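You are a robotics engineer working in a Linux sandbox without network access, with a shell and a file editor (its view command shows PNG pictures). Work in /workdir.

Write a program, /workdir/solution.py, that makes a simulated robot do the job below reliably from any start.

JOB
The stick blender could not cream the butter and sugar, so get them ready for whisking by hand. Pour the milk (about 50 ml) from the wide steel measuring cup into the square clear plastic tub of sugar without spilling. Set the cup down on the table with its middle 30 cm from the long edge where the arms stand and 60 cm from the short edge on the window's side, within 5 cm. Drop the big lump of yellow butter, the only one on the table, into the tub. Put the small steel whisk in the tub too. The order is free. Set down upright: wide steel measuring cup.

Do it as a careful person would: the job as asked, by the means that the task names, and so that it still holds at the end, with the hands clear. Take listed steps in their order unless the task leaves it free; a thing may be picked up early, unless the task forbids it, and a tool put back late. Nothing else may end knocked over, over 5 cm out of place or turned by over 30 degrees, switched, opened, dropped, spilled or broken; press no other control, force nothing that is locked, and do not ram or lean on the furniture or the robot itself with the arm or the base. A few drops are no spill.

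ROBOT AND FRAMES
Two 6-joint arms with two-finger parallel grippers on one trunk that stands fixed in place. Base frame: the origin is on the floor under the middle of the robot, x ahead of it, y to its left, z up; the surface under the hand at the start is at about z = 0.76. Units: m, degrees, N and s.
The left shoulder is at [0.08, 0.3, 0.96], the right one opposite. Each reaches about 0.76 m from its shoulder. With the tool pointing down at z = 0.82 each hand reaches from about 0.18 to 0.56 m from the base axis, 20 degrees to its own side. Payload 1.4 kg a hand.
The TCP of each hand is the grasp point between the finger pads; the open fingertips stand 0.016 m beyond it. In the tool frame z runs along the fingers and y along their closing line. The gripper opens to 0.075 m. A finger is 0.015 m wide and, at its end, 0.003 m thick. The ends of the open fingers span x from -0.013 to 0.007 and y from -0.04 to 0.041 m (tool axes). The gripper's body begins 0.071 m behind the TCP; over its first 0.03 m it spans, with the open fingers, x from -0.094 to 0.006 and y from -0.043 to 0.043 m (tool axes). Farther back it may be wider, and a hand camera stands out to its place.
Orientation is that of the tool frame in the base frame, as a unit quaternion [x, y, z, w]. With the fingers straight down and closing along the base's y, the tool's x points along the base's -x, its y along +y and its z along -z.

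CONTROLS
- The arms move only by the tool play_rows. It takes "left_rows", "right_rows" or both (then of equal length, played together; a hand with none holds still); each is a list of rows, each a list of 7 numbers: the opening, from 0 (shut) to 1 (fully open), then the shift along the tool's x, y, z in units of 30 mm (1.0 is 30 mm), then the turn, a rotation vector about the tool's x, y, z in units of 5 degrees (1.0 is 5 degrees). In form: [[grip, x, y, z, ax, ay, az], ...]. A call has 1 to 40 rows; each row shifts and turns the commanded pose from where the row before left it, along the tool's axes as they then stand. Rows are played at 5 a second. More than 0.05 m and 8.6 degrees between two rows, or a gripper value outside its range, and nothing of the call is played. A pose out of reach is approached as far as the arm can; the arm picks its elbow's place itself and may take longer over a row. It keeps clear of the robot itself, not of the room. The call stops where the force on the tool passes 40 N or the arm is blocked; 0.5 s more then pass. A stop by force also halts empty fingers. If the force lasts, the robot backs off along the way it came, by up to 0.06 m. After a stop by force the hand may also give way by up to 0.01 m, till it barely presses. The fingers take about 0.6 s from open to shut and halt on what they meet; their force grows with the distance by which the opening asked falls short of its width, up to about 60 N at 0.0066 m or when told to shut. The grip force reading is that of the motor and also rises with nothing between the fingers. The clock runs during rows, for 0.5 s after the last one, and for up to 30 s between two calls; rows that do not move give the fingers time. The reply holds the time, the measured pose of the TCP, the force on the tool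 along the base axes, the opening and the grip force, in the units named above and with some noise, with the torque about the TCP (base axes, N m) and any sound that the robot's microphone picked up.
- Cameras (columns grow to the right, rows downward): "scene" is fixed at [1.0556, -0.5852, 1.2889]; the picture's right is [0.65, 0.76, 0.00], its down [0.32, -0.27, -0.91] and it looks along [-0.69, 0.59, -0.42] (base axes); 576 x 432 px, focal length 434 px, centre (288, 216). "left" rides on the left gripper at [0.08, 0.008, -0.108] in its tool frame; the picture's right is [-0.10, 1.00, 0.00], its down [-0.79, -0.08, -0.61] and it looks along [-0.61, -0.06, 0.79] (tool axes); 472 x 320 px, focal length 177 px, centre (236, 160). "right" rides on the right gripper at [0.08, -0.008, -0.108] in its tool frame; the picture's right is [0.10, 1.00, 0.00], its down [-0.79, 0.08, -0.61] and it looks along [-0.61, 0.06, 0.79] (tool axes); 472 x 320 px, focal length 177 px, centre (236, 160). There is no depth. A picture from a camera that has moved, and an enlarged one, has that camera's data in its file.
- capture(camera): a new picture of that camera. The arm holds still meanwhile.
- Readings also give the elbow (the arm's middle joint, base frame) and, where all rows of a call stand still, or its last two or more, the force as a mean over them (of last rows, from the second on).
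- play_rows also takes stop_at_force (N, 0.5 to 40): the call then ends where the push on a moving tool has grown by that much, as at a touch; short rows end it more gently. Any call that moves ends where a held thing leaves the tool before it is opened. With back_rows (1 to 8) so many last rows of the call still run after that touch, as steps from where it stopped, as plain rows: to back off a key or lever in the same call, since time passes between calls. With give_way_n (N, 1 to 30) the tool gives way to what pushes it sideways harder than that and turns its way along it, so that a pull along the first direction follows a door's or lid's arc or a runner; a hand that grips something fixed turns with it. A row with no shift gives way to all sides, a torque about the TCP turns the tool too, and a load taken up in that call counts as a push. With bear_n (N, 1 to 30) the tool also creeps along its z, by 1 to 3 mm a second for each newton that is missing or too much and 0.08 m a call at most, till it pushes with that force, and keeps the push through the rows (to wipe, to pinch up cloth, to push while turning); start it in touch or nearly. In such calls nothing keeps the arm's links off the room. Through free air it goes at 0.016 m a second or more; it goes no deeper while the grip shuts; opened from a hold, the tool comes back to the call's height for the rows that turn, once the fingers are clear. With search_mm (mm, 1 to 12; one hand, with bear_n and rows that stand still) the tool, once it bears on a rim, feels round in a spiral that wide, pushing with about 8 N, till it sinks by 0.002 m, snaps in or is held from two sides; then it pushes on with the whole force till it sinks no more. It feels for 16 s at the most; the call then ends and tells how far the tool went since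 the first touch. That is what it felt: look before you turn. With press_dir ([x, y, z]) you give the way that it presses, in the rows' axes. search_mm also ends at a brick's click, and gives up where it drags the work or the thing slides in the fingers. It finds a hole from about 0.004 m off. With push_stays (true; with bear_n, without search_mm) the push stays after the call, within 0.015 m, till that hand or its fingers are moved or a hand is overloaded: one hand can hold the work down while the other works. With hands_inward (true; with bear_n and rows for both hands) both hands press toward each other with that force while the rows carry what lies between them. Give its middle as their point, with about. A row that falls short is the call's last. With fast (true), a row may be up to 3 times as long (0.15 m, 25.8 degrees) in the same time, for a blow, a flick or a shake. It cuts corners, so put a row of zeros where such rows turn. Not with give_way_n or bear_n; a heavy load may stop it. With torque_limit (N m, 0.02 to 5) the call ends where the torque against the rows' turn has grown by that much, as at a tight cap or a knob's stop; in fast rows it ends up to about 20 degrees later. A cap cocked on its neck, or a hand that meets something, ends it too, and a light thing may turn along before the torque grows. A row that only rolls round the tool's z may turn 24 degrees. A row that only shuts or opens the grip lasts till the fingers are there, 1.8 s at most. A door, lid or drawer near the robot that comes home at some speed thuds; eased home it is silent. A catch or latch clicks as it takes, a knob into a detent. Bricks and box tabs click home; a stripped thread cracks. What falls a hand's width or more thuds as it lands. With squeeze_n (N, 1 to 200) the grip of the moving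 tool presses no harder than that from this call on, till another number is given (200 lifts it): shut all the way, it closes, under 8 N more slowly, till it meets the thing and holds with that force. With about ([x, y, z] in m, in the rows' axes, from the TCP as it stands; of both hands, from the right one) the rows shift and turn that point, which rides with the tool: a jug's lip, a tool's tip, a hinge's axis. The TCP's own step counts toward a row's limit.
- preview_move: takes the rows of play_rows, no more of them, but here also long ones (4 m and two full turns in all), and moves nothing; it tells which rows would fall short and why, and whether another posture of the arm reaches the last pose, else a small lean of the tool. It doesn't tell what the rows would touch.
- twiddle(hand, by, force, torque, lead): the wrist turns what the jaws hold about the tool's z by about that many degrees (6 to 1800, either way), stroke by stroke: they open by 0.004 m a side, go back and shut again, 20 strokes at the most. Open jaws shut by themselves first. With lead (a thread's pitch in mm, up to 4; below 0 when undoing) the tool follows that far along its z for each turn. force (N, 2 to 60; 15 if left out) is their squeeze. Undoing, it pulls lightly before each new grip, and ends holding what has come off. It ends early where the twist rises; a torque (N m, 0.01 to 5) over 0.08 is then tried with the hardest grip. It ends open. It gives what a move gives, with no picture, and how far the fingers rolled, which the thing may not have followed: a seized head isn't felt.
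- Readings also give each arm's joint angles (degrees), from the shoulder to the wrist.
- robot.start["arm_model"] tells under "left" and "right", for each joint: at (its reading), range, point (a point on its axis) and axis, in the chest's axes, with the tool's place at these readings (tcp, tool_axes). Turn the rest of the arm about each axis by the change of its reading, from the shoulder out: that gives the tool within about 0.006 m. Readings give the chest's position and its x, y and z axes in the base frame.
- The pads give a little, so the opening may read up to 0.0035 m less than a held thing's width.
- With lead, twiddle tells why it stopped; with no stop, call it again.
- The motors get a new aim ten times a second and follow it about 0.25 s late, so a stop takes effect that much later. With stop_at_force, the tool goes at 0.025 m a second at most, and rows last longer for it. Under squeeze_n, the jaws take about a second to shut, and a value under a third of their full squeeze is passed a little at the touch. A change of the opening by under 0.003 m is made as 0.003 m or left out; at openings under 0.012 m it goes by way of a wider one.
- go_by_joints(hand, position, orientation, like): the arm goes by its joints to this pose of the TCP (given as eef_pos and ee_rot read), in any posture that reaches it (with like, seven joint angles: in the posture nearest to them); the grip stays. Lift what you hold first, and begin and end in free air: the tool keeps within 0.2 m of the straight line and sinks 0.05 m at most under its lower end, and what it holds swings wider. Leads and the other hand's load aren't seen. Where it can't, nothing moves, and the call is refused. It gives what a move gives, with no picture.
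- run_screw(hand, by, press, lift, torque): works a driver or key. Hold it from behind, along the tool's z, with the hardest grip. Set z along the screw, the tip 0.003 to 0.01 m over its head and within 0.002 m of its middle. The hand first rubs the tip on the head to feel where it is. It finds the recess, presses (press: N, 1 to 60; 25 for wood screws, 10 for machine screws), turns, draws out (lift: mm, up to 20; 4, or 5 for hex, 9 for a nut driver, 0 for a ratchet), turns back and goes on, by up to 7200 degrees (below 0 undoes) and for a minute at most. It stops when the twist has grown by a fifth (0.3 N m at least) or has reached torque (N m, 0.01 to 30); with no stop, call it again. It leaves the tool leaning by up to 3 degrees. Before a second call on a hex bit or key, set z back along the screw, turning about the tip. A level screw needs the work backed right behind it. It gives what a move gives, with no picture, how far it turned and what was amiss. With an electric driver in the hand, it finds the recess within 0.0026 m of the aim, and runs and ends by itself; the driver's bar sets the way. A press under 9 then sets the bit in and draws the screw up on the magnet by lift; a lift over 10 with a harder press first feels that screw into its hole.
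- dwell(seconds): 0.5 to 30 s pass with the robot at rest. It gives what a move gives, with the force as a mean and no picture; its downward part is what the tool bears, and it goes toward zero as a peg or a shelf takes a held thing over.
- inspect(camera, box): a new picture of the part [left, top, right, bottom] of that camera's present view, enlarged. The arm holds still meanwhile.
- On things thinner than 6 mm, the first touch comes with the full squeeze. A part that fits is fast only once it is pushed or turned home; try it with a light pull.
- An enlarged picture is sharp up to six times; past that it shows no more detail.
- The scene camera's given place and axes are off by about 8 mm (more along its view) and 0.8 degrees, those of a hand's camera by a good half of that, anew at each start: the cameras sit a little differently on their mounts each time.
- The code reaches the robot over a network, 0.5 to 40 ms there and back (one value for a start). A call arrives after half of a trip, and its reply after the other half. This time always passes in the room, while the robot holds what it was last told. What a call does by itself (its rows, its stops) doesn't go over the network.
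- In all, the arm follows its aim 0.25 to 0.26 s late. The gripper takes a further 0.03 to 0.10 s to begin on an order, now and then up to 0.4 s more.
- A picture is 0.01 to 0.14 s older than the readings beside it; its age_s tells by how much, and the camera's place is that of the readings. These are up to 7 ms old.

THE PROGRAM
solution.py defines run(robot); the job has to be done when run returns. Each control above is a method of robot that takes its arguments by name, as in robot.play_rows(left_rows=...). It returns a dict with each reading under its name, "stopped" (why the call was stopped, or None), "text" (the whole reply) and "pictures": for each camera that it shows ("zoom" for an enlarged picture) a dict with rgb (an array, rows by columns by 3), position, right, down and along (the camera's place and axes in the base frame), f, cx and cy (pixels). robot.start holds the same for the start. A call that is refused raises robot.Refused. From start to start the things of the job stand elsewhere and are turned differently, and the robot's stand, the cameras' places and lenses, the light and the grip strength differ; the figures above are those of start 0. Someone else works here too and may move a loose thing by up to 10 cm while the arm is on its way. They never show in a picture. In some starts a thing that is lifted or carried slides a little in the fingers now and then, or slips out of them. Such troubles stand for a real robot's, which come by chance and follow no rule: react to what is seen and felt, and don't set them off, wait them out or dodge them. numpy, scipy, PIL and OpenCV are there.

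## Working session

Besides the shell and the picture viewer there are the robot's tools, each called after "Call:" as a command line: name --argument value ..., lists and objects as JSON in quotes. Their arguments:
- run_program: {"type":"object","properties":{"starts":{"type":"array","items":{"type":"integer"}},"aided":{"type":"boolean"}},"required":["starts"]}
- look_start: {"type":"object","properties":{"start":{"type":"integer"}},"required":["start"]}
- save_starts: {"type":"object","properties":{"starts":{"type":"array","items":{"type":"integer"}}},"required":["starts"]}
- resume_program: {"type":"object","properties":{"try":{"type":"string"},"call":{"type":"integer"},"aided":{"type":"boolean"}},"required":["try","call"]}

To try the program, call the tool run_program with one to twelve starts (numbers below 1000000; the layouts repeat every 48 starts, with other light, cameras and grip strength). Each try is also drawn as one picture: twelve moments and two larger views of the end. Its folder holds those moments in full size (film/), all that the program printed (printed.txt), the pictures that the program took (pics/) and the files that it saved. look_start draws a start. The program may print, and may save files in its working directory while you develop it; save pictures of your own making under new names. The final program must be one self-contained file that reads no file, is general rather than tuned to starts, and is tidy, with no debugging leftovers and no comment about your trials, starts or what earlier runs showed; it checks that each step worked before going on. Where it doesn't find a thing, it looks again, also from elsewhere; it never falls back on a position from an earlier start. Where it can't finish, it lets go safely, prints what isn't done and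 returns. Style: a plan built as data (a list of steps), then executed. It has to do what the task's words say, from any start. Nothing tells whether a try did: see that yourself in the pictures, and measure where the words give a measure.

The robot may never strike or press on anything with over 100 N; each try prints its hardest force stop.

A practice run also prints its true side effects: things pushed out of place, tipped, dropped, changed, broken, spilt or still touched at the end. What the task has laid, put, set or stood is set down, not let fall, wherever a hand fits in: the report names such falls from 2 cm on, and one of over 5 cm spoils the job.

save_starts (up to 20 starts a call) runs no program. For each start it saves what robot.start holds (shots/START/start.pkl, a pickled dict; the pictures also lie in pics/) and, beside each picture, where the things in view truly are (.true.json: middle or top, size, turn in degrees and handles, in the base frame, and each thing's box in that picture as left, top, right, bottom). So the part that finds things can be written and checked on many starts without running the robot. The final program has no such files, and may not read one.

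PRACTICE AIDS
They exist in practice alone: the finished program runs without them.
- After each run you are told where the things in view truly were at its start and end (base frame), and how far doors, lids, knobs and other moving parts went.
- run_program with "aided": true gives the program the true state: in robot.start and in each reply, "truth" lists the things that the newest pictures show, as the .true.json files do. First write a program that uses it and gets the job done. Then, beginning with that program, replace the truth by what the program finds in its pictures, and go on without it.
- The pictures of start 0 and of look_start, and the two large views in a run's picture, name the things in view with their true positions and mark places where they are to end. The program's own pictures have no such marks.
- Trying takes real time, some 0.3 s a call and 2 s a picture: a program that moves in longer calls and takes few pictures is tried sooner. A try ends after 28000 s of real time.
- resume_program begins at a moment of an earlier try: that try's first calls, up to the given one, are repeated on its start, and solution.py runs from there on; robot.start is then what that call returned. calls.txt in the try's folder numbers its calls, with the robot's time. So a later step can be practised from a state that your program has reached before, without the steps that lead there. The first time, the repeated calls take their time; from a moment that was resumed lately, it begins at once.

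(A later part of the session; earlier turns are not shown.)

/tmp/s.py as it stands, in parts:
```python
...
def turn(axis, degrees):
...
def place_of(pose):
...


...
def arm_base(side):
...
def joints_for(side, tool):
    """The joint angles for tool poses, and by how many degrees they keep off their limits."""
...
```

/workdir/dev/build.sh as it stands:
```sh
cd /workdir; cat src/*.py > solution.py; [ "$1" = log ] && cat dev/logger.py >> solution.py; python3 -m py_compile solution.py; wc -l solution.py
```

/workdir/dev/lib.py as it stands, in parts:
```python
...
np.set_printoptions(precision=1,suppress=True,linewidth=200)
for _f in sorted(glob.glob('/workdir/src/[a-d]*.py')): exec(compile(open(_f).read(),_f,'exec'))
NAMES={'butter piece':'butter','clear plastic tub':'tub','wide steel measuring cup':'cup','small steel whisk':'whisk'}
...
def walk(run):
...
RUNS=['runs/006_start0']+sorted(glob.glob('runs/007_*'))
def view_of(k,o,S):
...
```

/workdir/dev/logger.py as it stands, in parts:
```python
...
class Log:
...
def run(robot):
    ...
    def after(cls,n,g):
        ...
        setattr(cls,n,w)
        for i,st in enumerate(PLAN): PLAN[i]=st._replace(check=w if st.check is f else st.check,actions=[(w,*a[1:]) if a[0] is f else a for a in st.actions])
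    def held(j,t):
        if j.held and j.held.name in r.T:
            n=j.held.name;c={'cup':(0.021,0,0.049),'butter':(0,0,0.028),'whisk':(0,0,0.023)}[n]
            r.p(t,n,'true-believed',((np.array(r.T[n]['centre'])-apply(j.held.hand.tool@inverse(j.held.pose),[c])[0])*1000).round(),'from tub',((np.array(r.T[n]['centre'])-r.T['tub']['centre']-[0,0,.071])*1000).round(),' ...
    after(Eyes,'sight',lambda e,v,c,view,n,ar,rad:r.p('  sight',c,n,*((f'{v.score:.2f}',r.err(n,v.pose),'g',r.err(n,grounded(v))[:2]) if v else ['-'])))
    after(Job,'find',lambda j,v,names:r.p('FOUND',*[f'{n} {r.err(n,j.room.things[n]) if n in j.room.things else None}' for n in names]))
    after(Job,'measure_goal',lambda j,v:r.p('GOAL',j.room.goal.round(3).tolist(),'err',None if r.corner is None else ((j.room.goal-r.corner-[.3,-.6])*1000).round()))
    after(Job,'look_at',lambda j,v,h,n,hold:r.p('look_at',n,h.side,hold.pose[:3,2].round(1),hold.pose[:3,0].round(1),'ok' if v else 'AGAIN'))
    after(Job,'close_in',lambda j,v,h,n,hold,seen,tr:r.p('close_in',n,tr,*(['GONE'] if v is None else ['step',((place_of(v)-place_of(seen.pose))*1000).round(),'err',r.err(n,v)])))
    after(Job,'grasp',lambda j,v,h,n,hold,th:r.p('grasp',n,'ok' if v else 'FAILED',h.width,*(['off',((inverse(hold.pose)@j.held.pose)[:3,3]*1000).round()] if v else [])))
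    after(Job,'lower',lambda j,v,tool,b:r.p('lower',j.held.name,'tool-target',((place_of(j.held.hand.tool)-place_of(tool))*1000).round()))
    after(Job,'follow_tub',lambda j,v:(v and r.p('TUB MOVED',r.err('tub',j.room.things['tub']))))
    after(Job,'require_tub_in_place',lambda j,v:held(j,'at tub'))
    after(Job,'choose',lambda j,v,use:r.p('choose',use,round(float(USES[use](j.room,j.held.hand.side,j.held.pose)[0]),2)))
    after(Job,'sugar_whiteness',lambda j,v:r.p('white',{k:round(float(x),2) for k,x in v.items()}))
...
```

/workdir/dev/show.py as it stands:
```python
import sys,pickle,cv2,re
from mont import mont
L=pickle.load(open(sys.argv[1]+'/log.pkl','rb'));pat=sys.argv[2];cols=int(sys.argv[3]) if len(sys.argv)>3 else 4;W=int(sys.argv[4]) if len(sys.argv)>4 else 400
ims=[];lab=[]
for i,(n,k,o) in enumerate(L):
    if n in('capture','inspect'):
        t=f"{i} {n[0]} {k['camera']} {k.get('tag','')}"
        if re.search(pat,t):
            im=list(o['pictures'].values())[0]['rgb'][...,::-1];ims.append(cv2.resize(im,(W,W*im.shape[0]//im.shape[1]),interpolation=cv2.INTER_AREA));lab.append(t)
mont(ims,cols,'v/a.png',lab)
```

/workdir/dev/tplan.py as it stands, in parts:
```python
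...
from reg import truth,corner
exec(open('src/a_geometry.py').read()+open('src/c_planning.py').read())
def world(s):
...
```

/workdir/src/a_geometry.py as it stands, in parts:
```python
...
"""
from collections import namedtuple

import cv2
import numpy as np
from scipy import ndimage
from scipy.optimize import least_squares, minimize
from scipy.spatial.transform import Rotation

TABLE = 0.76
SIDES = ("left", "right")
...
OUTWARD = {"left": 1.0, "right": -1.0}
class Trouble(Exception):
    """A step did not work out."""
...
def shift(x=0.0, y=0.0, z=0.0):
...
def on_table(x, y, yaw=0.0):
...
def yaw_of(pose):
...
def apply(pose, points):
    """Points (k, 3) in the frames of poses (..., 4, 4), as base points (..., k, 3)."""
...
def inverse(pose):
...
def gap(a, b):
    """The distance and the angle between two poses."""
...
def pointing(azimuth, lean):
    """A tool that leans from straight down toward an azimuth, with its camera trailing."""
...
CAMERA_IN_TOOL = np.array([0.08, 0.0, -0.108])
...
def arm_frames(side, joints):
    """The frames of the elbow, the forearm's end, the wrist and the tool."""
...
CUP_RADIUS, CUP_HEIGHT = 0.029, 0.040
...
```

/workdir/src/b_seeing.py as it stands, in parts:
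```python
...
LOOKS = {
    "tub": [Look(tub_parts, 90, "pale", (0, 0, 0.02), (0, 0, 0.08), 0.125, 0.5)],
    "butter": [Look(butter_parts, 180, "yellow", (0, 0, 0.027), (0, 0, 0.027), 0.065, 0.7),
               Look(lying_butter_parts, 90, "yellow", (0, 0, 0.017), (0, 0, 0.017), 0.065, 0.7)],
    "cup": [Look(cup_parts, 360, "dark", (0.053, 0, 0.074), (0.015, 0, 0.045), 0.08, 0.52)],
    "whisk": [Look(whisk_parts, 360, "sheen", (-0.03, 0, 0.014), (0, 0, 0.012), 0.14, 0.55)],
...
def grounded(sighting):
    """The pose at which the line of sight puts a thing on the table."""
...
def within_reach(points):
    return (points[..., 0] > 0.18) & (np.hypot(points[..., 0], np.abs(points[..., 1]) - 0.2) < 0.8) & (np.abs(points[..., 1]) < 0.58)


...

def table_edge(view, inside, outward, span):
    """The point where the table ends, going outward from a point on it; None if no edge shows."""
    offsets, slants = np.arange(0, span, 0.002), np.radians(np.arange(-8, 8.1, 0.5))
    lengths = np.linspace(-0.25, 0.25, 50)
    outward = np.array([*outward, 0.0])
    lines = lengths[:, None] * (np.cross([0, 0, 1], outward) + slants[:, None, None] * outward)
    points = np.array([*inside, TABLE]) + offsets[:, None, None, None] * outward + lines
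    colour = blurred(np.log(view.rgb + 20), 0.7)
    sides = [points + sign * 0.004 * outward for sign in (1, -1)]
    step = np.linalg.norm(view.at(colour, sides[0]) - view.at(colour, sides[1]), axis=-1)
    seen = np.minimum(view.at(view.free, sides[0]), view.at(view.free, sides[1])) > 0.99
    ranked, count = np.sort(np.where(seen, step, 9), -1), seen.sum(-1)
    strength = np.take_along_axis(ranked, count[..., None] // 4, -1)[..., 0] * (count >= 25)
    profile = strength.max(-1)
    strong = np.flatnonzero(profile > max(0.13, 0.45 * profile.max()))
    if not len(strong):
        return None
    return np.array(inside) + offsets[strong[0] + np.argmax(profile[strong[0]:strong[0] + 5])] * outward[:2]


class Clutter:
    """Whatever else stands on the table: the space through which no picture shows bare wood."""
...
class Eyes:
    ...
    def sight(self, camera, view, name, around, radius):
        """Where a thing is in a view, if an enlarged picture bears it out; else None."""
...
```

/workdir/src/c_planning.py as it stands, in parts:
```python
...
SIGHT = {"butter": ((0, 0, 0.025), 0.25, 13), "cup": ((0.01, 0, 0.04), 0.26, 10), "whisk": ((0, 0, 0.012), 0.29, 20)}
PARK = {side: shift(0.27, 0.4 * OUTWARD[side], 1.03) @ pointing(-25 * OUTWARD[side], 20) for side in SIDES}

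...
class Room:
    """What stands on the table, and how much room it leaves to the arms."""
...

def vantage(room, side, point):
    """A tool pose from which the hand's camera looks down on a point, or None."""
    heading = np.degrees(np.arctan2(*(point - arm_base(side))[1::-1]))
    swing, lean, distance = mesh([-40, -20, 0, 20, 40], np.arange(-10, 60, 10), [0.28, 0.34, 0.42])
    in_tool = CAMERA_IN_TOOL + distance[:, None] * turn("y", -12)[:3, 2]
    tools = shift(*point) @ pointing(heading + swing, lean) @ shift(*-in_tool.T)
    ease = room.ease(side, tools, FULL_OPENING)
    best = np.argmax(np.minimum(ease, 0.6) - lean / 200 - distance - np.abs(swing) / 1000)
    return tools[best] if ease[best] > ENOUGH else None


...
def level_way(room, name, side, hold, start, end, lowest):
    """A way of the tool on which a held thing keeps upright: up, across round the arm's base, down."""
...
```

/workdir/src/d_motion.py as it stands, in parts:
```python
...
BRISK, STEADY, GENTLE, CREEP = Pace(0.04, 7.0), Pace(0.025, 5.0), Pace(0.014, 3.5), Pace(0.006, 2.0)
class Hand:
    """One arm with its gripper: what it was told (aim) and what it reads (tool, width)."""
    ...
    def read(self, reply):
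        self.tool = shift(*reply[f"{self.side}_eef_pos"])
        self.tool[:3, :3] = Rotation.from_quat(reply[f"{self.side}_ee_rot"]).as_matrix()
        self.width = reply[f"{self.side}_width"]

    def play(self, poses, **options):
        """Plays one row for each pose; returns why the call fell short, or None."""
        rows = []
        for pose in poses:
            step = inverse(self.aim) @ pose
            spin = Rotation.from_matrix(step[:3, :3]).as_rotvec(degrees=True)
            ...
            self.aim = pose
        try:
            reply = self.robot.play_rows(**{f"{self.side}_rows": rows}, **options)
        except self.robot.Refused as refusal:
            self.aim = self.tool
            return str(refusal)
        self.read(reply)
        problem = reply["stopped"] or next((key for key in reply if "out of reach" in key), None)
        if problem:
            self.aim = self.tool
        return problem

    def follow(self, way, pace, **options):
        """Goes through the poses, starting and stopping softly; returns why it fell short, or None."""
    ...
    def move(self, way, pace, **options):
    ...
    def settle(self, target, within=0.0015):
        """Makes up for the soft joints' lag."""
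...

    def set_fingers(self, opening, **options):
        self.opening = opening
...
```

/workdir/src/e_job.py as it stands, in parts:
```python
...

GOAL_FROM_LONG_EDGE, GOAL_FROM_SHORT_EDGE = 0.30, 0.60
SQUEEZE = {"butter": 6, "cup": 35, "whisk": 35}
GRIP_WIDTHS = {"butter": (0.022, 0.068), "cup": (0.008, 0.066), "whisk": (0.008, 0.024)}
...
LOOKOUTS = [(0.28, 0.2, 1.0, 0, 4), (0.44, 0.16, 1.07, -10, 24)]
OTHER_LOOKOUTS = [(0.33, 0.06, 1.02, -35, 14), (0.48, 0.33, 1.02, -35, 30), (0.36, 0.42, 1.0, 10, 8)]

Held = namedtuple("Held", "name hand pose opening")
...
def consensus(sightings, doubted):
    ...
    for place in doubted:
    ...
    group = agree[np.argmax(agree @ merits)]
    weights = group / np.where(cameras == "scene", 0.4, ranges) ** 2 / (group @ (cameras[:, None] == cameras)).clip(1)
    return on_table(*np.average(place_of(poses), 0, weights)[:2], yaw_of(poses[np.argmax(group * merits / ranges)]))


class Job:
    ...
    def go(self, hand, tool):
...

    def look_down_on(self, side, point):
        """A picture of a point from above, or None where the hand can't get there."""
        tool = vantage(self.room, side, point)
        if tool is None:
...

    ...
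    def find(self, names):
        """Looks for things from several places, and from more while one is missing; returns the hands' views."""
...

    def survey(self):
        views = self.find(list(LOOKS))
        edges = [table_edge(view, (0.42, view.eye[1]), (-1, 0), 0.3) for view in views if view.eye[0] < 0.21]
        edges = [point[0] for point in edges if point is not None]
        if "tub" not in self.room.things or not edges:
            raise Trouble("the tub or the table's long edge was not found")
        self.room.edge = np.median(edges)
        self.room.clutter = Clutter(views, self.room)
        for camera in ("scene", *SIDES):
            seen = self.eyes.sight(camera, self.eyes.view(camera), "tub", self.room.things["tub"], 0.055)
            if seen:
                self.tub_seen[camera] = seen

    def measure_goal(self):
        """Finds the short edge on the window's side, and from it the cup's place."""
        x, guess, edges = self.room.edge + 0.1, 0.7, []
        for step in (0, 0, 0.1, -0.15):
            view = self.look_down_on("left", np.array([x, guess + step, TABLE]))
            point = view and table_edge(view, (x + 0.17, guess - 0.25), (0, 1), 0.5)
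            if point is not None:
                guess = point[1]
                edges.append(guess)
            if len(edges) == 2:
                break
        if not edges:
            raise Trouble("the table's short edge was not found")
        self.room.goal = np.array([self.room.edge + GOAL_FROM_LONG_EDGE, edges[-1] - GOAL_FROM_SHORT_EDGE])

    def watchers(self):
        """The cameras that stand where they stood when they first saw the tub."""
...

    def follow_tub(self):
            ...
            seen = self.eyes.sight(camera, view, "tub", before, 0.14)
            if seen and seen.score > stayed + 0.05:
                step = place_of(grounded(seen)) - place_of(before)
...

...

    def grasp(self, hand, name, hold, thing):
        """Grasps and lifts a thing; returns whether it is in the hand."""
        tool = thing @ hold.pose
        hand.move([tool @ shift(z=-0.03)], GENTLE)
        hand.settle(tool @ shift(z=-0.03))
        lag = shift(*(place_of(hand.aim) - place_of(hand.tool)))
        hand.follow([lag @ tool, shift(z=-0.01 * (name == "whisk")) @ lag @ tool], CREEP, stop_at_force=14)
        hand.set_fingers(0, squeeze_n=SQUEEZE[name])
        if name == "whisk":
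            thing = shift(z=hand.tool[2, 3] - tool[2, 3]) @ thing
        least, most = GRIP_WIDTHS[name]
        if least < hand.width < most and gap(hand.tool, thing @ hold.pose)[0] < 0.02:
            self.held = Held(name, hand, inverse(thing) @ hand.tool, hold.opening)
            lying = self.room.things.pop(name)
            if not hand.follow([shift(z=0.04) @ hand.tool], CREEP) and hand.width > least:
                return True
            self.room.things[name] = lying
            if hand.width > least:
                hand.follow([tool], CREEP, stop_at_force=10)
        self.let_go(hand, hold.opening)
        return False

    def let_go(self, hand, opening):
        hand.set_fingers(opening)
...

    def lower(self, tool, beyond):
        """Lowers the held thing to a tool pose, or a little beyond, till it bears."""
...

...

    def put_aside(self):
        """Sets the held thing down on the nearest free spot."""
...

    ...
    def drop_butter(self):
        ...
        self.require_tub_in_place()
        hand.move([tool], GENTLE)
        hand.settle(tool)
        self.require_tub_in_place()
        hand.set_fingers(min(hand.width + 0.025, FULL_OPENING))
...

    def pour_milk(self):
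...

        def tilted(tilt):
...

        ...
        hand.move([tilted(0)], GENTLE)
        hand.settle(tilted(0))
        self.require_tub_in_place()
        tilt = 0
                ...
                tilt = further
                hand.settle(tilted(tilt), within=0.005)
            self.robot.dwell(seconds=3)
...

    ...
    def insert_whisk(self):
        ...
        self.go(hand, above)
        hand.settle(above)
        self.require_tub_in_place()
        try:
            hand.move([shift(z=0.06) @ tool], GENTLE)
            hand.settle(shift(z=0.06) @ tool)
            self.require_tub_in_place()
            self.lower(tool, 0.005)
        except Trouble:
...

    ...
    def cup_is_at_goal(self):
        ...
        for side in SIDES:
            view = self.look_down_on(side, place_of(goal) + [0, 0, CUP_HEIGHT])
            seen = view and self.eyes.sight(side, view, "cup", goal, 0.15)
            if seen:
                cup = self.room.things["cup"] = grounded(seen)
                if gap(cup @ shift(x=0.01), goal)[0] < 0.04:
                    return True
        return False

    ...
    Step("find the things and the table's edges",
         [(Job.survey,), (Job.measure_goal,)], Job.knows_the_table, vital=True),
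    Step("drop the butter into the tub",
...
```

```bash
cd /workdir && cat > dev/t24.py <<'E'
from lib import *
rows=[]
for run in RUNS:
    C=pickle.load(open(run+'/cams.pkl','rb'))
    for i,n,k,o,S in walk(run):
        if n=='capture' and i in C and C[i][2]>0.55 and k['camera']!='scene':
            c=k['camera'];v=view_of(k,o,S);R,t,q=C[i];T=S['tool'][c];j=joints_for(c,T)[0]
            A=turn('z',j[0])[:3,:3];Re=R@v.camera[:3,:3].T
            rot=A.T@Rotation.from_matrix(Re).as_rotvec(degrees=True);dt=A.T@(t-v.eye)*1000
            tcp=A.T@(t+Re@(place_of(T)-v.eye)-place_of(T))*1000
            rows.append((run[-1],c,k['tag'],np.r_[rot,dt,tcp],np.hypot(*(place_of(T)-arm_base(c))[:2]),j))
E=np.array([r[3] for r in rows]);print(len(E),'mean',E.mean(0),'sd',E.std(0))
for key in sorted({r[:2] for r in rows}):
    e=np.array([r[3] for r in rows if r[:2]==key]);print(key,len(e),'mean',e.mean(0),'sd',e.std(0))
for r in rows:
    if r[2]=='edge': print(r[:3],r[3])
reach=np.array([r[4] for r in rows])
for a,b in[(0,.3),(.3,.4),(.4,.5),(.5,.7)]: m=(reach>a)&(reach<b);print(a,b,m.sum(),E[m].mean(0))
E
python3 dev/t24.py; python3 dev/show.py runs/008_start0 "measure_goal" 2 700
```

```text
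105 mean [-0.3  1.   1.2  1.2 -4.5 -2.1 -0.2 -2.9 -3.4] sd [1.3 1.7 2.  5.7 5.9 3.6 4.9 4.8 4.2]
('0', 'left') 6 mean [-0.7  2.   1.3 -4.2 -4.2 -0.1 -6.7 -2.8 -3.6] sd [0.5 0.7 0.3 2.8 1.8 2.9 2.7 2.2 2.4]
('0', 'right') 2 mean [ 0.3  0.7 -0.6  2.3 -4.2 -3.9  1.2 -4.9 -5.3] sd [0.1 0.3 0.1 0.2 1.  3.  0.1 1.  2.3]
('1', 'left') 6 mean [-0.3  1.5  1.5 -6.8 -1.9 -3.  -9.2  0.2 -5.6] sd [0.2 0.2 0.1 2.2 1.5 2.1 1.  1.5 2. ]
('1', 'right') 4 mean [ 1.6  5.3 -2.5  9.2 -6.1 -1.7  0.4 -6.9 -8.6] sd [0.4 0.7 0.1 4.7 8.2 4.6 2.7 7.7 4.7]
('2', 'left') 7 mean [-0.9 -1.2  2.  -2.1 -5.4 -2.3  0.9 -3.5  0.3] sd [0.4 0.4 0.2 2.3 2.1 0.5 1.3 2.  1. ]
('2', 'right') 4 mean [ 0.6 -1.7 -1.1  4.5 -3.8 -0.9  6.3 -5.6  2.8] sd [0.6 0.5 0.3 6.3 2.9 6.2 7.6 2.7 5.4]
('3', 'left') 7 mean [-0.1 -0.1  0.6 -2.  -2.7 -0.8 -1.8 -1.8 -0.5] sd [0.4 0.2 0.2 1.5 2.2 1.  0.9 2.  1.2]
('3', 'right') 3 mean [-0.3  2.4  2.9  8.  -7.5 -7.   1.7 -5.9 -8.9] sd [0.1 0.1 0.1 5.4 5.2 1.2 2.7 3.4 0.6]
('4', 'left') 4 mean [-0.6  0.5 -0.3 -2.5  5.8 -0.9 -3.2  4.5 -1.5] sd [0.5 0.1 0.2 1.4 0.4 1.4 1.5 0.4 1.1]
('4', 'right') 9 mean [-0.8 -0.5 -0.3  2.8  0.6 -5.2  3.4 -0.8 -4.5] sd [0.9 0.4 0.6 3.1 5.6 2.6 2.9 4.  3.3]
('5', 'left') 4 mean [ 0.9  1.1 -0.7  3.7  1.  -3.4  2.2  0.8 -5.5] sd [0.2 0.1 0.1 1.5 1.8 0.7 1.6 1.9 0.7]
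('5', 'right') 6 mean [-1.2  0.6  1.1 -2.5 -4.2  0.7 -2.6 -3.3  0.3] sd [0.7 1.1 0.8 5.7 7.  3.2 4.8 6.3 2.6]
('6', 'left') 6 mean [-0.4  2.7  4.3  0.4 -8.9 -3.6 -0.8 -2.1 -8. ] sd [0.8 0.3 0.2 5.  5.7 2.  2.3 5.7 2. ]
('6', 'right') 9 mean [-2.2 -0.4  2.9  5.6 -3.7 -1.6  4.4 -1.8 -2.3] sd [0.6 0.6 0.4 2.7 4.2 2.8 2.2 3.2 2.2]
('7', 'left') 7 mean [-0.6  0.4  3.3  3.2 -6.4 -0.8  1.4 -1.6 -1.5] sd [0.5 0.4 0.2 4.  2.5 1.2 1.9 2.3 1.2]
('7', 'right') 8 mean [-1.3  3.4  1.6  6.4 -6.2 -1.4  0.1 -6.6 -5.2] sd [1.1 0.9 0.4 2.8 7.6 6.7 4.  6.7 6.9]
('8', 'left') 7 mean [  1.    0.9   4.1   2.  -12.   -1.8   2.1  -3.5  -3.7] sd [0.9 0.3 0.2 5.6 2.  2.6 3.3 2.  2.5]
('8', 'right') 6 mean [ 2.   1.8 -2.4 -2.3 -9.3 -2.5 -3.3 -9.  -3.7] sd [0.9 0.4 0.5 5.5 3.6 3.1 5.7 2.9 2.8]
('0', 'left', 'edge') [ -1.5   3.    1.3  -7.5  -7.9  -0.8 -10.1  -7.2  -5.7]
('1', 'left', 'edge') [ -0.5   1.2   1.5 -10.7  -3.3  -6.2 -11.2  -0.9  -8.4]
('2', 'left', 'edge') [-1.6 -1.   1.7 -1.8 -2.3 -1.9  0.3 -0.6  1. ]
('3', 'left', 'edge') [-0.6  0.   0.6 -2.7 -0.2 -2.5 -2.4  0.3 -2.2]
('4', 'left', 'edge') [-1.   0.5 -0.5 -2.7  6.6 -2.7 -3.5  4.5 -3.1]
('5', 'left', 'edge') [ 0.6  1.  -0.7  1.2 -0.4 -4.1 -0.3 -1.  -6.4]
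('6', 'left', 'edge') [ -1.3   3.    4.2  -1.1 -18.4  -5.   -2.1 -11.4 -10.3]
('7', 'left', 'edge') [-1.3  0.8  3.1 -2.4 -9.6 -3.3 -1.6 -4.8 -4.2]
('8', 'left', 'edge') [ -0.4   0.8   4.2  -3.7 -13.5  -6.2  -2.3  -5.5  -7.6]
0 0.3 37 [-0.2  1.1  1.2  2.5 -5.  -3.1  0.9 -3.4 -4.2]
0.3 0.4 18 [-0.1  1.2  0.6  2.  -6.3 -1.1 -0.6 -5.2 -2.2]
0.4 0.5 45 [-0.5  0.8  1.6  0.3 -4.2 -2.  -0.6 -2.1 -3.5]
0.5 0.7 5 [-1.3  0.3  0.2 -2.4  2.3  0.5 -2.4  1.6  0.5]
```

View /workdir/v/a.png

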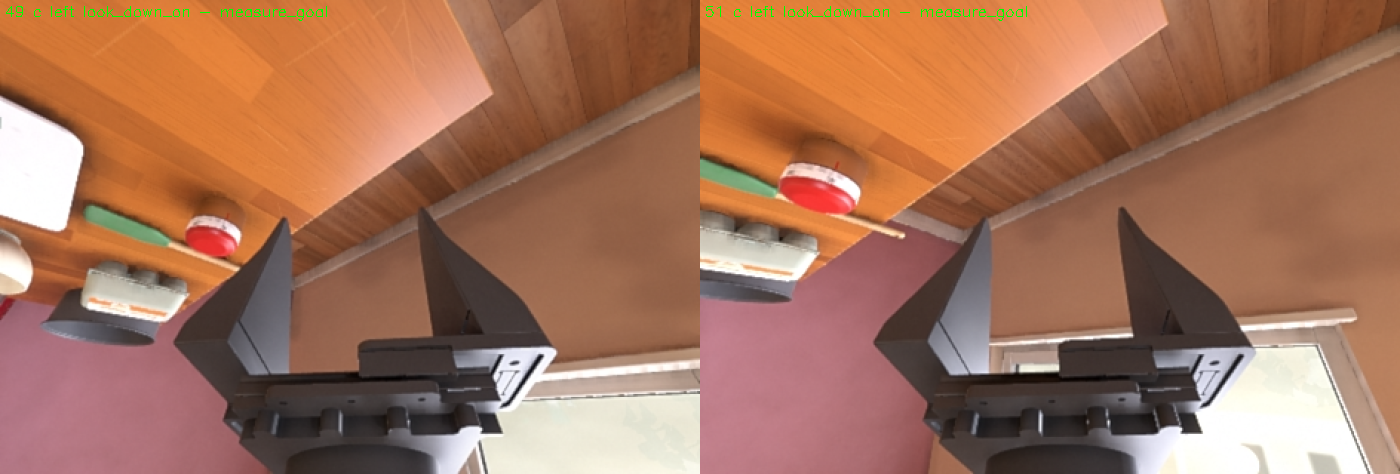

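```bash
cd /workdir
cat src/a_geometry.py src/d_motion.py > solution.py && cat >> solution.py <<'E'

np.set_printoptions(precision=1,suppress=True,linewidth=200)
def run(robot):
    h=Hand(robot,'right')
    def st(t,p=None): print(t,'tool-aim',((place_of(h.tool)-place_of(h.aim))*1000).round(),Rotation.from_matrix(h.tool[:3,:3]@h.aim[:3,:3].T).as_rotvec(degrees=True),(place_of(h.tool)*1000).round(),p)
    def sync(T):
        try:
            o=robot.go_by_joints(hand='right',position=[float(v) for v in place_of(T)],orientation=[float(v) for v in Rotation.from_matrix(T[:3,:3]).as_quat()],like=J[0]);h.read(o);h.aim=T;st('sync',(o['time'],o['stopped']))
        except robot.Refused as e: print('refused',e)
    J=[robot.start['right_joint angles']]
    A=shift(0.36,-0.42,0.86)@pointing(0,20)
    h.move([A],STEADY);st('A');print(robot.dwell(seconds=0.5)['time'])
    sync(h.aim)
    # far out of reach
    B=shift(0.2,-0.42,1.22)@pointing(0,-10)
    p=h.follow([B],BRISK);st('B',p)
    h.follow([h.aim],BRISK);st('still')
    p=h.follow([A],BRISK);st('A again',p)
    sync(A)
    h.follow([shift(z=-0.05)@A],GENTLE);st('down')
    for i in range(8):
        p=h.play([shift(z=-0.004)@h.aim,shift(z=-0.008)@h.aim],stop_at_force=15);st('step',p)
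    sync(shift(z=0.01)@h.tool)
    h.follow([A],STEADY);st('A')
E
```

```text
(no output)
```

Call:
run_program --starts '[1,6]' --aided true

```text
start 1: the program ran to its end; ended at 21 s after 18 calls; force stops 0; side effects: none; picture: runs/009_start1/film.png
truly, at the start (base frame, m): butter piece middle [0.417, -0.109, 0.789], turned -175.0 degrees; clear plastic tub middle [0.597, -0.046, 0.831], turned -129.0 degrees; wide steel measuring cup middle [0.404, -0.02, 0.808], turned 91.0 degrees; baking table top [0.72, 0.04, 0.76], turned -90.0 degrees; small steel whisk middle [0.318, -0.321, 0.783], turned 48.0 degrees; kitchen scale tare button middle [0.559, 0.315, 0.779], slid to -0.0 (shut 0.0, open 0.002); sponge middle [0.35, -0.55, 0.776]; kitchen scale middle [0.645, 0.37, 0.769], turned -90.0 degrees; dial middle [0.56, 0.6, 0.808], turned to 0.0 degrees (shut 0.0, open 355.0); salt mill plunger middle [0.718, -0.149, 0.878], slid to -0.0 (shut 0.0, open 0.016); kitchen timer middle [0.56, 0.6, 0.777], turned -90.0 degrees; steel salt mill middle [0.718, -0.149, 0.812], turned -90.0 degrees; large glass mixing bowl middle [0.654, -0.567, 0.813], turned -90.0 degrees; steel serving spoon middle [0.702, -0.56, 0.833], turned -173.0 degrees; strawberry middle [0.776, -0.24, 0.781], turned 8.0 degrees; silicone spatula middle [0.69, 0.6, 0.766], turned -90.0 degrees
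truly, at the end (base frame, m): butter piece middle [0.417, -0.109, 0.789], turned -175.0 degrees; clear plastic tub middle [0.597, -0.046, 0.831], turned -129.0 degrees; wide steel measuring cup middle [0.404, -0.02, 0.808], turned 91.0 degrees; baking table top [0.72, 0.04, 0.76], turned -90.0 degrees; small steel whisk middle [0.318, -0.321, 0.783], turned 48.0 degrees; sponge middle [0.35, -0.55, 0.776]; kitchen scale tare button middle [0.559, 0.315, 0.779], slid to -0.0 (shut 0.0, open 0.002); kitchen scale middle [0.645, 0.37, 0.769], turned -90.0 degrees; large glass mixing bowl middle [0.654, -0.567, 0.813], turned -90.0 degrees; dial middle [0.56, 0.6, 0.808], turned to 0.0 degrees (shut 0.0, open 355.0); kitchen timer middle [0.56, 0.6, 0.777], turned -90.0 degrees; silicone spatula middle [0.69, 0.6, 0.766], turned -90.0 degrees; salt mill plunger middle [0.718, -0.149, 0.878], slid to -0.0 (shut 0.0, open 0.016); steel salt mill middle [0.718, -0.149, 0.812], turned -90.0 degrees; gold butter wrapper middle [0.798, -0.399, 0.788], turned -112.0 degrees; white baking powder tub middle [0.794, -0.498, 0.81], turned -105.0 degrees
truly, parts that move: kitchen scale tare button slides from 0 (shut) to 2 (open) mm: -0 at the start, -0 to -0 on the way, -0 at the end; dial turns from 0 (shut) to 355 (open) degrees: 0 at the start, 0 to 0 on the way, 0 at the end; salt mill plunger slides from 0 (shut) to 16 (open) mm: -0 at the start, -0 to -0 on the way, -0 at the end
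A tool-aim [-1.  2. -3.] [0.3 0.8 0.2] [ 359. -418.  857.] None
3.1
sync tool-aim [-1.  1. -3.] [0.3 0.8 0.2] [ 359. -419.  857.] (3.9, None)
B tool-aim [0. 0. 0.] [0. 0. 0.] [ 280. -422. 1044.] right hand out of reach, approached as far as the arm can
still tool-aim [0. 0. 0.] [0. 0. 0.] [ 280. -422. 1044.] None
A again tool-aim [-6. -1. 11.] [-0.5 -0.   0. ] [ 354. -421.  871.] None
sync tool-aim [-2. -2.  2.] [-0.3 -0.  -0.1] [ 358. -422.  862.] (9.7, None)
down tool-aim [ 0. -3.  3.] [-0.3 -0.3 -0.2] [ 360. -423.  813.] None
step tool-aim [ 1. -3.  4.] [-0.3 -0.3 -0.2] [ 360. -423.  806.] None
step tool-aim [ 1. -3.  3.] [-0.3 -0.3 -0.2] [ 361. -423.  797.] None
step tool-aim [ 1. -4.  3.] [-0.4 -0.3 -0.3] [ 361. -424.  789.] None
step tool-aim [ 2. -3.  7.] [-0.4 -0.3 -0.3] [ 362. -423.  785.] None
step tool-aim [ 1. -4. 14.] [-0.5 -0.3 -0.3] [ 361. -424.  784.] None
step tool-aim [ 1. -4. 21.] [-0.6 -0.3 -0.6] [ 361. -424.  783.] None
step tool-aim [ 1. -5. 28.] [-1.2 -0.  -0.7] [ 361. -425.  782.] None
step tool-aim [-0. -5. 33.] [-1.3  0.5 -0.9] [ 360. -425.  778.] None
sync tool-aim [-3.  2. -3.] [ 0.3  0.8 -0.1] [ 357. -424.  786.] (19.5, None)
A tool-aim [-3.  2. -5.] [ 0.1  1.  -0.1] [ 357. -418.  855.] None

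start 6: the program ran to its end; ended at 21 s after 18 calls; force stops 0; side effects: none; picture: runs/009_start6/film.png
truly, at the start (base frame, m): butter piece middle [0.368, -0.206, 0.789], turned -172.0 degrees; clear plastic tub middle [0.633, -0.013, 0.831], turned -118.0 degrees; wide steel measuring cup middle [0.453, 0.149, 0.808], turned 28.0 degrees; small steel whisk middle [0.552, -0.336, 0.783], turned -173.0 degrees; sponge middle [0.4, -0.5, 0.776]; kitchen scale tare button middle [0.609, 0.365, 0.779], slid to -0.0 (shut 0.0, open 0.002); kitchen scale middle [0.695, 0.42, 0.769], turned -90.0 degrees; large glass mixing bowl middle [0.704, -0.517, 0.813], turned -90.0 degrees; steel serving spoon middle [0.752, -0.51, 0.833], turned -173.0 degrees; dial middle [0.61, 0.65, 0.808], turned to 0.0 degrees (shut 0.0, open 355.0); salt mill plunger middle [0.768, -0.099, 0.878], slid to -0.0 (shut 0.0, open 0.016); kitchen timer middle [0.61, 0.65, 0.777], turned -90.0 degrees; steel salt mill middle [0.768, -0.099, 0.812], turned -90.0 degrees
truly, at the end (base frame, m): butter piece middle [0.368, -0.206, 0.789], turned -172.0 degrees; clear plastic tub middle [0.633, -0.013, 0.831], turned -118.0 degrees; wide steel measuring cup middle [0.453, 0.149, 0.808], turned 28.0 degrees; baking table top [0.77, 0.09, 0.76], turned -90.0 degrees; small steel whisk middle [0.552, -0.336, 0.783], turned -173.0 degrees; sponge middle [0.401, -0.5, 0.776]; kitchen scale tare button middle [0.609, 0.365, 0.779], slid to -0.0 (shut 0.0, open 0.002); kitchen scale middle [0.695, 0.42, 0.769], turned -90.0 degrees; large glass mixing bowl middle [0.704, -0.517, 0.813], turned -90.0 degrees; steel serving spoon middle [0.752, -0.51, 0.833],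 turned -173.0 degrees; dial middle [0.61, 0.65, 0.808], turned to 0.0 degrees (shut 0.0, open 355.0); kitchen timer middle [0.61, 0.65, 0.777], turned -90.0 degrees
truly, parts that move: kitchen scale tare button slides from 0 (shut) to 2 (open) mm: -0 at the start, -0 to -0 on the way, -0 at the end; dial turns from 0 (shut) to 355 (open) degrees: 0 at the start, 0 to 0 on the way, 0 at the end; salt mill plunger slides from 0 (shut) to 16 (open) mm: -0 at the start, -0 to -0 on the way, -0 at the end
A tool-aim [-0.  1. -1.] [-0.2  0.8 -0.4] [ 360. -419.  858.] None
3.1
sync tool-aim [ 0.  1. -1.] [ 0.2  0.5 -0.1] [ 360. -419.  858.] (3.9, None)
B tool-aim [0. 0. 0.] [0. 0. 0.] [ 275. -417. 1046.] right hand out of reach, approached as far as the arm can
still tool-aim [ 0. -0.  0.] [0. 0. 0.] [ 275. -417. 1046.] None
A again tool-aim [ 3. -7. 10.] [-1.  -0.6 -0.1] [ 363. -427.  870.] None
sync tool-aim [ 1. -3.  4.] [-0.5 -0.5 -0.2] [ 361. -423.  864.] (9.8, None)
down tool-aim [ 2. -2.  3.] [-0.6 -0.6 -0.1] [ 362. -422.  813.] None
step tool-aim [ 1. -2.  4.] [-0.4 -0.6 -0.2] [ 361. -422.  806.] None
step tool-aim [ 2. -2.  5.] [-0.5 -0.7 -0.2] [ 362. -422.  799.] None
step tool-aim [ 1. -2.  5.] [-0.4 -0.6 -0.2] [ 361. -422.  791.] None
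step tool-aim [ 1. -2.  6.] [-0.4 -0.5 -0.3] [ 361. -422.  784.] None
step tool-aim [ 1. -2.  9.] [-0.4 -0.5 -0.3] [ 361. -422.  779.] None
step tool-aim [ 1. -2. 16.] [-0.4 -0.5 -0.3] [ 361. -422.  778.] None
step tool-aim [ 1. -2. 23.] [-0.2 -0.6 -0.4] [ 361. -422.  777.] None
step tool-aim [ 0. -2. 29.] [ 0.1 -0.3 -0.3] [ 360. -422.  775.] None
sync tool-aim [-7.  3. -4.] [ 0.7  1.5 -0.2] [ 354. -419.  781.] (19.6, None)
A tool-aim [-3.  0. -5.] [ 0.5  0.8 -0.4] [ 357. -420.  855.] None
```

```bash
cd /workdir && python3 - <<'E'
def edit(p,*pairs):
    s=open(p).read()
    for a,b in pairs:
        assert s.count(a)==1,(p,a,s.count(a))
        s=s.replace(a,b)
    open(p,'w').write(s)
open('dev/ed.py','w').write('''def edit(p,*pairs):
    s=open(p).read()
    for a,b in pairs:
        assert s.count(a)==1,(p,a,s.count(a))
        s=s.replace(a,b)
    open(p,'w').write(s)
def swap(p,a,b,new):
    s=open(p).read();i=s.index(a);j=s.index(b,i);open(p,'w').write(s[:i]+new+s[j:])
''')
exec(open('dev/ed.py').read())
edit('src/d_motion.py',
('''        self.width = reply[f"{self.side}_width"]
''','''        self.width, self.joints = reply[f"{self.side}_width"], reply[f"{self.side}_joint angles"]
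'''),
('''        except self.robot.Refused as refusal:
            self.aim = self.tool
            return str(refusal)
''','''        except self.robot.Refused as refusal:
            self.rest()
            return str(refusal)
'''),
('''        if problem:
            self.aim = self.tool
        return problem
''','''        if reply["stopped"] and "force" in problem:
            self.aim = self.tool
        elif problem:
            self.rest()
        return problem

    def rest(self):
        """Makes the pose at which the tool stands its commanded pose."""
        self.aim = self.tool
        orientation = Rotation.from_matrix(self.tool[:3, :3]).as_quat().tolist()
        with suppress(self.robot.Refused):
            self.read(self.robot.go_by_joints(hand=self.side, position=place_of(self.tool).tolist(),
                                              orientation=orientation, like=list(self.joints)))
'''),
('''    def set_fingers(''','''    def touch_down(self, lowest):
        """Sinks step by step till the tool stops following or has come down to a height; returns its extra lag."""
        free_lag = np.clip(self.tool[2, 3] - self.aim[2, 3], -0.005, 0.005)
        extra = 0.0
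        while extra < 0.008 and self.tool[2, 3] > lowest + 0.002 and self.aim[2, 3] > lowest - 0.02:
            if self.play([shift(z=-0.003) @ self.aim, shift(z=-0.007) @ self.aim], stop_at_force=15):
                return 0.0
            extra = self.tool[2, 3] - self.aim[2, 3] - free_lag
        return extra

    def set_fingers('''))
edit('src/a_geometry.py',('from collections import namedtuple\n','from collections import namedtuple\nfrom contextlib import suppress\n'),('from scipy.optimize import least_squares, minimize\n',''))
swap('src/b_seeing.py','def table_edge(','    outward = np.array([*outward','''def table_edge(view, inside, outward, span, length):
    """How far out the table ends, abreast of the camera, searched from a point on it; None if no edge shows."""
    offsets, slants = np.arange(0, span, 0.002), np.radians(np.arange(-8, 8.1, 0.5))
    lengths = np.linspace(-length / 2, length / 2, 50)
''')
edit('src/b_seeing.py',
('''    lines = lengths[:, None] * (np.cross([0, 0, 1], outward) + slants[:, None, None] * outward)
    points = np.array([*inside, TABLE]) + offsets[:, None, None, None] * outward + lines
''','''    inside, along = np.array([*inside, TABLE]), np.cross([0, 0, 1], outward)
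    points = inside + offsets[:, None, None, None] * outward + lengths[:, None] * (along + slants[:, None, None] * outward)
'''),
('''    return np.array(inside) + offsets[strong[0] + np.argmax(profile[strong[0]:strong[0] + 5])] * outward[:2]
''','''    best = strong[0] + np.argmax(profile[strong[0]:strong[0] + 5])
    return inside @ outward + offsets[best] + slants[np.argmax(strength[best])] * (view.eye - inside) @ along
'''),
('''    return (points[..., 0] > 0.18) & (np.hypot(points[..., 0], np.abs(points[..., 1]) - 0.2) < 0.8) & (np.abs(points[..., 1]) < 0.58)''',
'''    x, y = points[..., 0], np.abs(points[..., 1])
    return (x > 0.18) & (y < 0.56) & (np.hypot(x - 0.06, y - 0.3) < 0.76)'''))
edit('src/c_planning.py',
('shift(0.27, 0.4 * OUTWARD[side], 1.03) @ pointing(-25 * OUTWARD[side], 20)','shift(0.31, 0.38 * OUTWARD[side], 1.05) @ pointing(-38 * OUTWARD[side], 44)'),
('def vantage(room, side, point):','def vantage(room, side, point, nearest):'),
('[0.28, 0.34, 0.42])','nearest + np.array([0, 0.04, 0.09, 0.16]))'),
('- lean / 200 - distance - np.abs(swing) / 1000','- lean / 200 - 2 * distance - np.abs(swing) / 1000'))
p='src/e_job.py'
edit(p,
('''OTHER_LOOKOUTS =''','''WINDOW_LOOKOUT = shift(0.36, 0.52, 1.05) @ pointing(25, 20)
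OTHER_LOOKOUTS ='''),
('''    weights = group / np.where(cameras == "scene", 0.4, ranges) ** 2 / (group @ (cameras[:, None] == cameras)).clip(1)
''','''    weights = group * merits / np.where(cameras == "scene", 0.4, ranges) ** 2
    weights /= np.sqrt((1.0 * group) @ (cameras[:, None] == cameras)).clip(1)
'''),
('def look_down_on(self, side, point):','def look_down_on(self, side, point, distance):'),
('tool = vantage(self.room, side, point)','tool = vantage(self.room, side, point, distance)'))
swap(p,'    def survey(self):','    def watchers(','''    def survey(self):
        room, views = self.room, self.find(list(LOOKS))
        if "tub" not in room.things:
            raise Trouble("the tub was not found")
        for camera in ("scene", *SIDES):
            seen = self.eyes.sight(camera, self.eyes.view(camera), "tub", room.things["tub"], 0.055)
            if seen and (camera == "scene" or seen.score > 0.65):
                self.tub_seen[camera] = seen
        self.go(self.hands["left"], WINDOW_LOOKOUT)
        views.append(self.eyes.view("left"))
        backs = [table_edge(view, (0.42, view.eye[1]), (-1, 0), 0.3, 0.4) for view in views]
        backs = [back for back in backs if back is not None]
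        side = table_edge(views[-1], (0.5, 0.5), (0, 1), 0.45, 0.35)
        if not backs or side is None:
            raise Trouble("the table's edges were not found")
        room.edge = -np.median(backs)
        room.clutter = Clutter(views, room)
        room.goal = np.array([room.edge, side]) + GOAL_FROM_CORNER

    def measure_corner(self):
        """Takes the table's corner again from close by, where the camera's aim matters least."""
        x, y = self.room.goal - GOAL_FROM_CORNER
        view = self.look_down_on("left", np.array([x + 0.02, y - 0.02, TABLE]), 0.19)
        if view:
            back = table_edge(view, (x + 0.05, y - 0.1), (-1, 0), 0.1, 0.16)
            side = table_edge(view, (x + 0.12, y - 0.05), (0, 1), 0.1, 0.2)
            self.room.goal = np.array([x if back is None else (x - back) / 2, y if side is None else side]) + GOAL_FROM_CORNER

''')
edit(p,
('GOAL_FROM_LONG_EDGE, GOAL_FROM_SHORT_EDGE = 0.30, 0.60','GOAL_FROM_CORNER = np.array([0.30, -0.60])'),
('(Job.measure_goal,)','(Job.measure_corner,)'),
('if seen and seen.score > stayed + 0.05:','if seen and seen.score > max(stayed + 0.05, 0.62 * known.score if camera == "scene" else 0.65):'))
swap(p,'    def grasp(self','    def let_go(','''    def grasp(self, hand, name, hold, thing):
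        """Grasps and lifts a thing; returns whether it is in the hand."""
        tool, feel = thing @ hold.pose, 0.012 * (name == "whisk")
        hand.move([tool @ shift(z=-0.035)], GENTLE)
        hand.settle(tool @ shift(z=-0.035))
        lag = shift(*(place_of(hand.aim) - place_of(hand.tool)))
        if not hand.follow([shift(z=feel / 2) @ lag @ tool], CREEP, stop_at_force=15) and feel:
            hand.touch_down(tool[2, 3] - feel)
        hand.set_fingers(0, squeeze_n=SQUEEZE[name])
        least, most = GRIP_WIDTHS[name]
        if least < hand.width < most and gap(hand.tool, tool)[0] < 0.025:
            lying, low = on_table(*place_of(thing)[:2], yaw_of(thing)), hand.tool
            self.held = Held(name, hand, inverse(lying) @ low, hold.opening)
            if not hand.follow([shift(z=0.045) @ low], CREEP) and hand.width > least:
                del self.room.things[name]
                return True
            if hand.width > least:
                hand.touch_down(low[2, 3])
        self.let_go(hand, hold.opening)
        return False

''')
swap(p,'    def lower(self','    def put_aside(','''    def lower(self, tool, doubt):
        """Lowers the held thing till it bears, which is due at a tool pose, give or take the doubt."""
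        name, hand = self.held[:2]
        lag = place_of(hand.aim) - place_of(hand.tool)
        hand.move([shift(lag[0], lag[1], doubt) @ tool], CREEP)
        extra = hand.touch_down(tool[2, 3] - 0.015)
        if hand.width < GRIP_WIDTHS[name][0]:
            raise Trouble(f"the {name} slipped out")
        if extra > 0.004:
            hand.play([shift(z=extra - 0.002) @ hand.aim])

    def set_down(self, spot):
        name, hand, pose, opening = self.held
        start, above = hand.aim @ inverse(pose), shift(z=0.035) @ spot
        if name == "cup" or start[2, 2] > 0.98:
            hand.move(level_way(self.room, name, hand.side, pose, start, above, 0.05), GENTLE)
        else:
            self.go(hand, above @ pose)
        hand.settle(above @ pose, within=0.004)
        self.lower(spot @ pose, 0.008)
        self.room.things[name] = spot
        self.let_go(hand, opening)

''')
edit(p,
('''            hand.move([shift(z=0.06) @ tool], GENTLE)
            hand.settle(shift(z=0.06) @ tool)
''','''            hand.move([shift(z=0.06) @ tool], GENTLE)
            hand.settle(shift(z=0.06) @ tool, within=0.004)
'''),
('self.lower(tool, 0.005)','self.lower(tool, 0.035)'),
('''        hand.move([tool], GENTLE)
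        hand.settle(tool)
''','''        hand.move([tool], GENTLE)
        hand.settle(tool, within=0.004)
'''),
('        hand.settle(tilted(0))\n','        hand.settle(tilted(0), within=0.004)\n'),
('        hand.settle(above)\n','        hand.settle(above, within=0.004)\n'),
('hand.settle(tilted(tilt), within=0.005)','hand.settle(tilted(tilt), within=0.008)'),
('place_of(goal) + [0, 0, CUP_HEIGHT])','place_of(goal) + [0, 0, CUP_HEIGHT], 0.26)'),
('''                cup = self.room.things["cup"] = grounded(seen)
                if gap(cup @ shift(x=0.01), goal)[0] < 0.04:
                    return True
''','''                cup = self.room.things["cup"] = on_table(*place_of(seen.pose)[:2], yaw_of(seen.pose))
                return gap(cup @ shift(x=0.01), goal)[0] < 0.04
'''))
edit('dev/logger.py',("after(Job,'measure_goal',lambda j,v:","for n in('survey','measure_corner'): after(Job,n,lambda j,v:"))
E
sed -i "s/\[a-d\]\*.py/[a-e]*.py/" dev/lib.py; cat dev/tplan.py | head -50; python3 - <<'E'
import sys;sys.path.insert(0,'/workdir/dev')
from lib import *
for T in [PARK['left'],WINDOW_LOOKOUT]: j,sp=joints_for('left',T);print(j.round(),sp.round(),apply(T,[CAMERA_IN_TOOL]).round(2).tolist(),[place_of(f).round(2).tolist() for f in arm_frames('left',j)])
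r=Room()
for p in [(.25,.68,.76),(.35,.78,.76),(.3,.73,.76),(.25,.78,.76)]:
    T=vantage(r,'left',np.array(p),.19);print(p,None if T is None else (T[:3,2].round(2).tolist(),place_of(T).round(2).tolist(),apply(T,[CAMERA_IN_TOOL]).round(2).tolist()))
E
```

```text
import sys,time,json
sys.path.insert(0,'dev')
from reg import truth,corner
exec(open('src/a_geometry.py').read()+open('src/c_planning.py').read())
def world(s):
    T=truth(s);c=corner(T);r=Room();r.edge=c[0];r.goal=c[:2]+[0.3,-0.6]
    g=lambda n,dy:on_table(*T[n]['centre'][:2],T[n]['yaw']+dy)
    r.things=dict(cup=g('wide steel measuring cup',-90)@shift(x=-0.021),tub=g('clear plastic tub',0),butter=g('butter piece',90),whisk=g('small steel whisk',0))
    return r
def desc(r,n,g):
    z=g.hold.pose[:3,2];e=grasp_ease(r,g.side,n,r.things[n][None],g.hold)[0]
    return f"{g.side[0]} lean{np.degrees(np.arcsin(z[0])):.0f}/{np.degrees(np.arcsin(z[1])):.0f} cam{'+' if g.hold.pose[0,0]>0 else '-'} {'' if g.hold.serves else 'BODY '}e{e:.1f}"
if __name__=='__main__':
  for s in range(36):
    r=world(s);o=f'{s:2d}';t=time.time()
    for n,u in [('butter',['drop']),('cup',['pour','stand']),('whisk',['insert'])]:
        o+=f' | {n[0]}:'
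        try:
            for i in range(3):
                g=plan_grip(r,n,u);o+=' '+desc(r,n,g)
                if g.relay is None: o+=' u'+','.join(f'{USES[k](r,g.side,g.hold.pose)[0]:.1f}' for k in u)
                if g.relay is None and n=='cup':
                    e,h,l=best_pour(r,g.side,g.hold.pose);P=pour_poses(r.things['tub'],h,l,0);level_way(r,n,g.side,g.hold.pose,r.things[n],P,0.03);level_way(r,n,g.side,g.hold.pose,P,best_stand(r,g.side,g.hold.pose)[1],0.03);o+=f' lip{l:.0f}'
                if g.relay is None: break
                o+=f' R({g.relay[0,3]:.2f},{g.relay[1,3]:.2f},{yaw_of(g.relay):.0f})';level_way(r,n,g.side,g.hold.pose,r.things[n],g.relay,0.02);r.things[n]=g.relay
        except Trouble as e: o+=' FAIL '+str(e)
        if n=='cup': r.things[n]=on_table(*r.goal,160)
        else: del r.things[n]
    print(o,f'{time.time()-t:.0f}s',flush=True)
[ 36. -13.  14.  73. -42.  68.] 15.0 [[0.21, 0.46, 1.07]] [[0.03, 0.28, 1.22], [0.23, 0.42, 1.27], [0.24, 0.43, 1.2], [0.31, 0.38, 1.05]]
[ 37.  16. -20.  74.  -4.  11.] 14.0 [[0.26, 0.47, 1.12]] [[0.13, 0.35, 1.21], [0.33, 0.5, 1.29], [0.35, 0.51, 1.22], [0.36, 0.52, 1.05]]
(0.25, 0.68, 0.76) ([0.0, 0.0, -1.0], [0.29, 0.7, 0.84], [[0.21, 0.66, 0.95]])
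(0.35, 0.78, 0.76) ([0.26, 0.43, -0.87], [0.35, 0.78, 0.85], [[0.28, 0.67, 0.9]])
(0.3, 0.73, 0.76) ([0.17, 0.3, -0.94], [0.31, 0.74, 0.85], [[0.25, 0.64, 0.92]])
(0.25, 0.78, 0.76) ([0.13, 0.32, -0.94], [0.25, 0.79, 0.85], [[0.21, 0.69, 0.92]])
```

```bash
cd /workdir && cat dev/t18.py | head -30; grep -n "def truth" -A8 dev/reg.py; grep -n "def corner" -A5 dev/reg.py
```

```text
from lib import *
ims=[];lab=[]
for run in RUNS:
    V=[];out=[]
    for i,n,k,o,S in walk(run):
        if i==0: V.append(View(o['pictures']['scene']))
        if n=='capture' and k['tag'] in('survey','park','edge'):
            v=view_of(k,o,S);V.append(v)
            if i in(2,8,10,14):
                e=table_edge(v,(0.45,v.eye[1]),(-1,0),0.3);out.append(f'n{i}:'+('-' if e is None else f"{(e[0]-S['corner'][0])*1000:.0f}"))
            if i in(2,4,6,8):
                e=table_edge(v,(0.45,0.45),(0,1),0.55);out.append(f'w{i}:'+('-' if e is None else f"{(e[1]-S['corner'][1])*1000:.0f}"))
        if i==15: break
    print(run[-1],S['corner']*100,*out)
    room=Room();room.edge=S['corner'][0];room.things={k:true_pose(k,t) for k,t in S['T'].items()}
    c=Clutter(V,room);im=cv2.resize(cv2.applyColorMap((c.height*900).astype('u1'),cv2.COLORMAP_JET),None,fx=4,fy=4,interpolation=0)
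    for k,p in list(room.things.items())+[('goal',shift(*(S['corner']+[.3,-.6]))),('F',shift(*(S['corner']+[.5,-.65]))),('S',shift(*(S['corner']+[.488,-.849])))]:
        u=((p[:2,3]-c.CORNER[:2])*400+2).astype(int)[::-1].tolist();cv2.putText(im,k[0],(u[0]-4,u[1]+4),0,0.5,(255,255,255))
    ims.append(im)
mont(ims,3,'v/a.png')
8:def truth(s):
9-    s%=48;T={}
10-    for c in ['scene','left','right']:
11-        for t in json.load(open(f'/workdir/shots/{s}/pics/000_{c}.true.json'))['things']: T.setdefault(t['name'],t)
12-    return T
13-def corner(T):
14-    if 'sponge' in T: c=T['sponge']['centre'];return np.array([c[0]-0.12,c[1]+1.25,0.76])
15-    c=T['baking table']['top'];return np.array([c[0]-0.49,c[1]+0.66,0.76])
16-RES=0.001;X0,Y0=0.0,-1.34;NX,NY=600,1340
13:def corner(T):
14-    if 'sponge' in T: c=T['sponge']['centre'];return np.array([c[0]-0.12,c[1]+1.25,0.76])
15-    c=T['baking table']['top'];return np.array([c[0]-0.49,c[1]+0.66,0.76])
16-RES=0.001;X0,Y0=0.0,-1.34;NX,NY=600,1340
17-def grid(c,res=RES):
18-    xs=np.arange(X0,X0+NX*RES-1e-9,res);ys=np.arange(Y0,Y0+NY*RES-1e-9,res)
```

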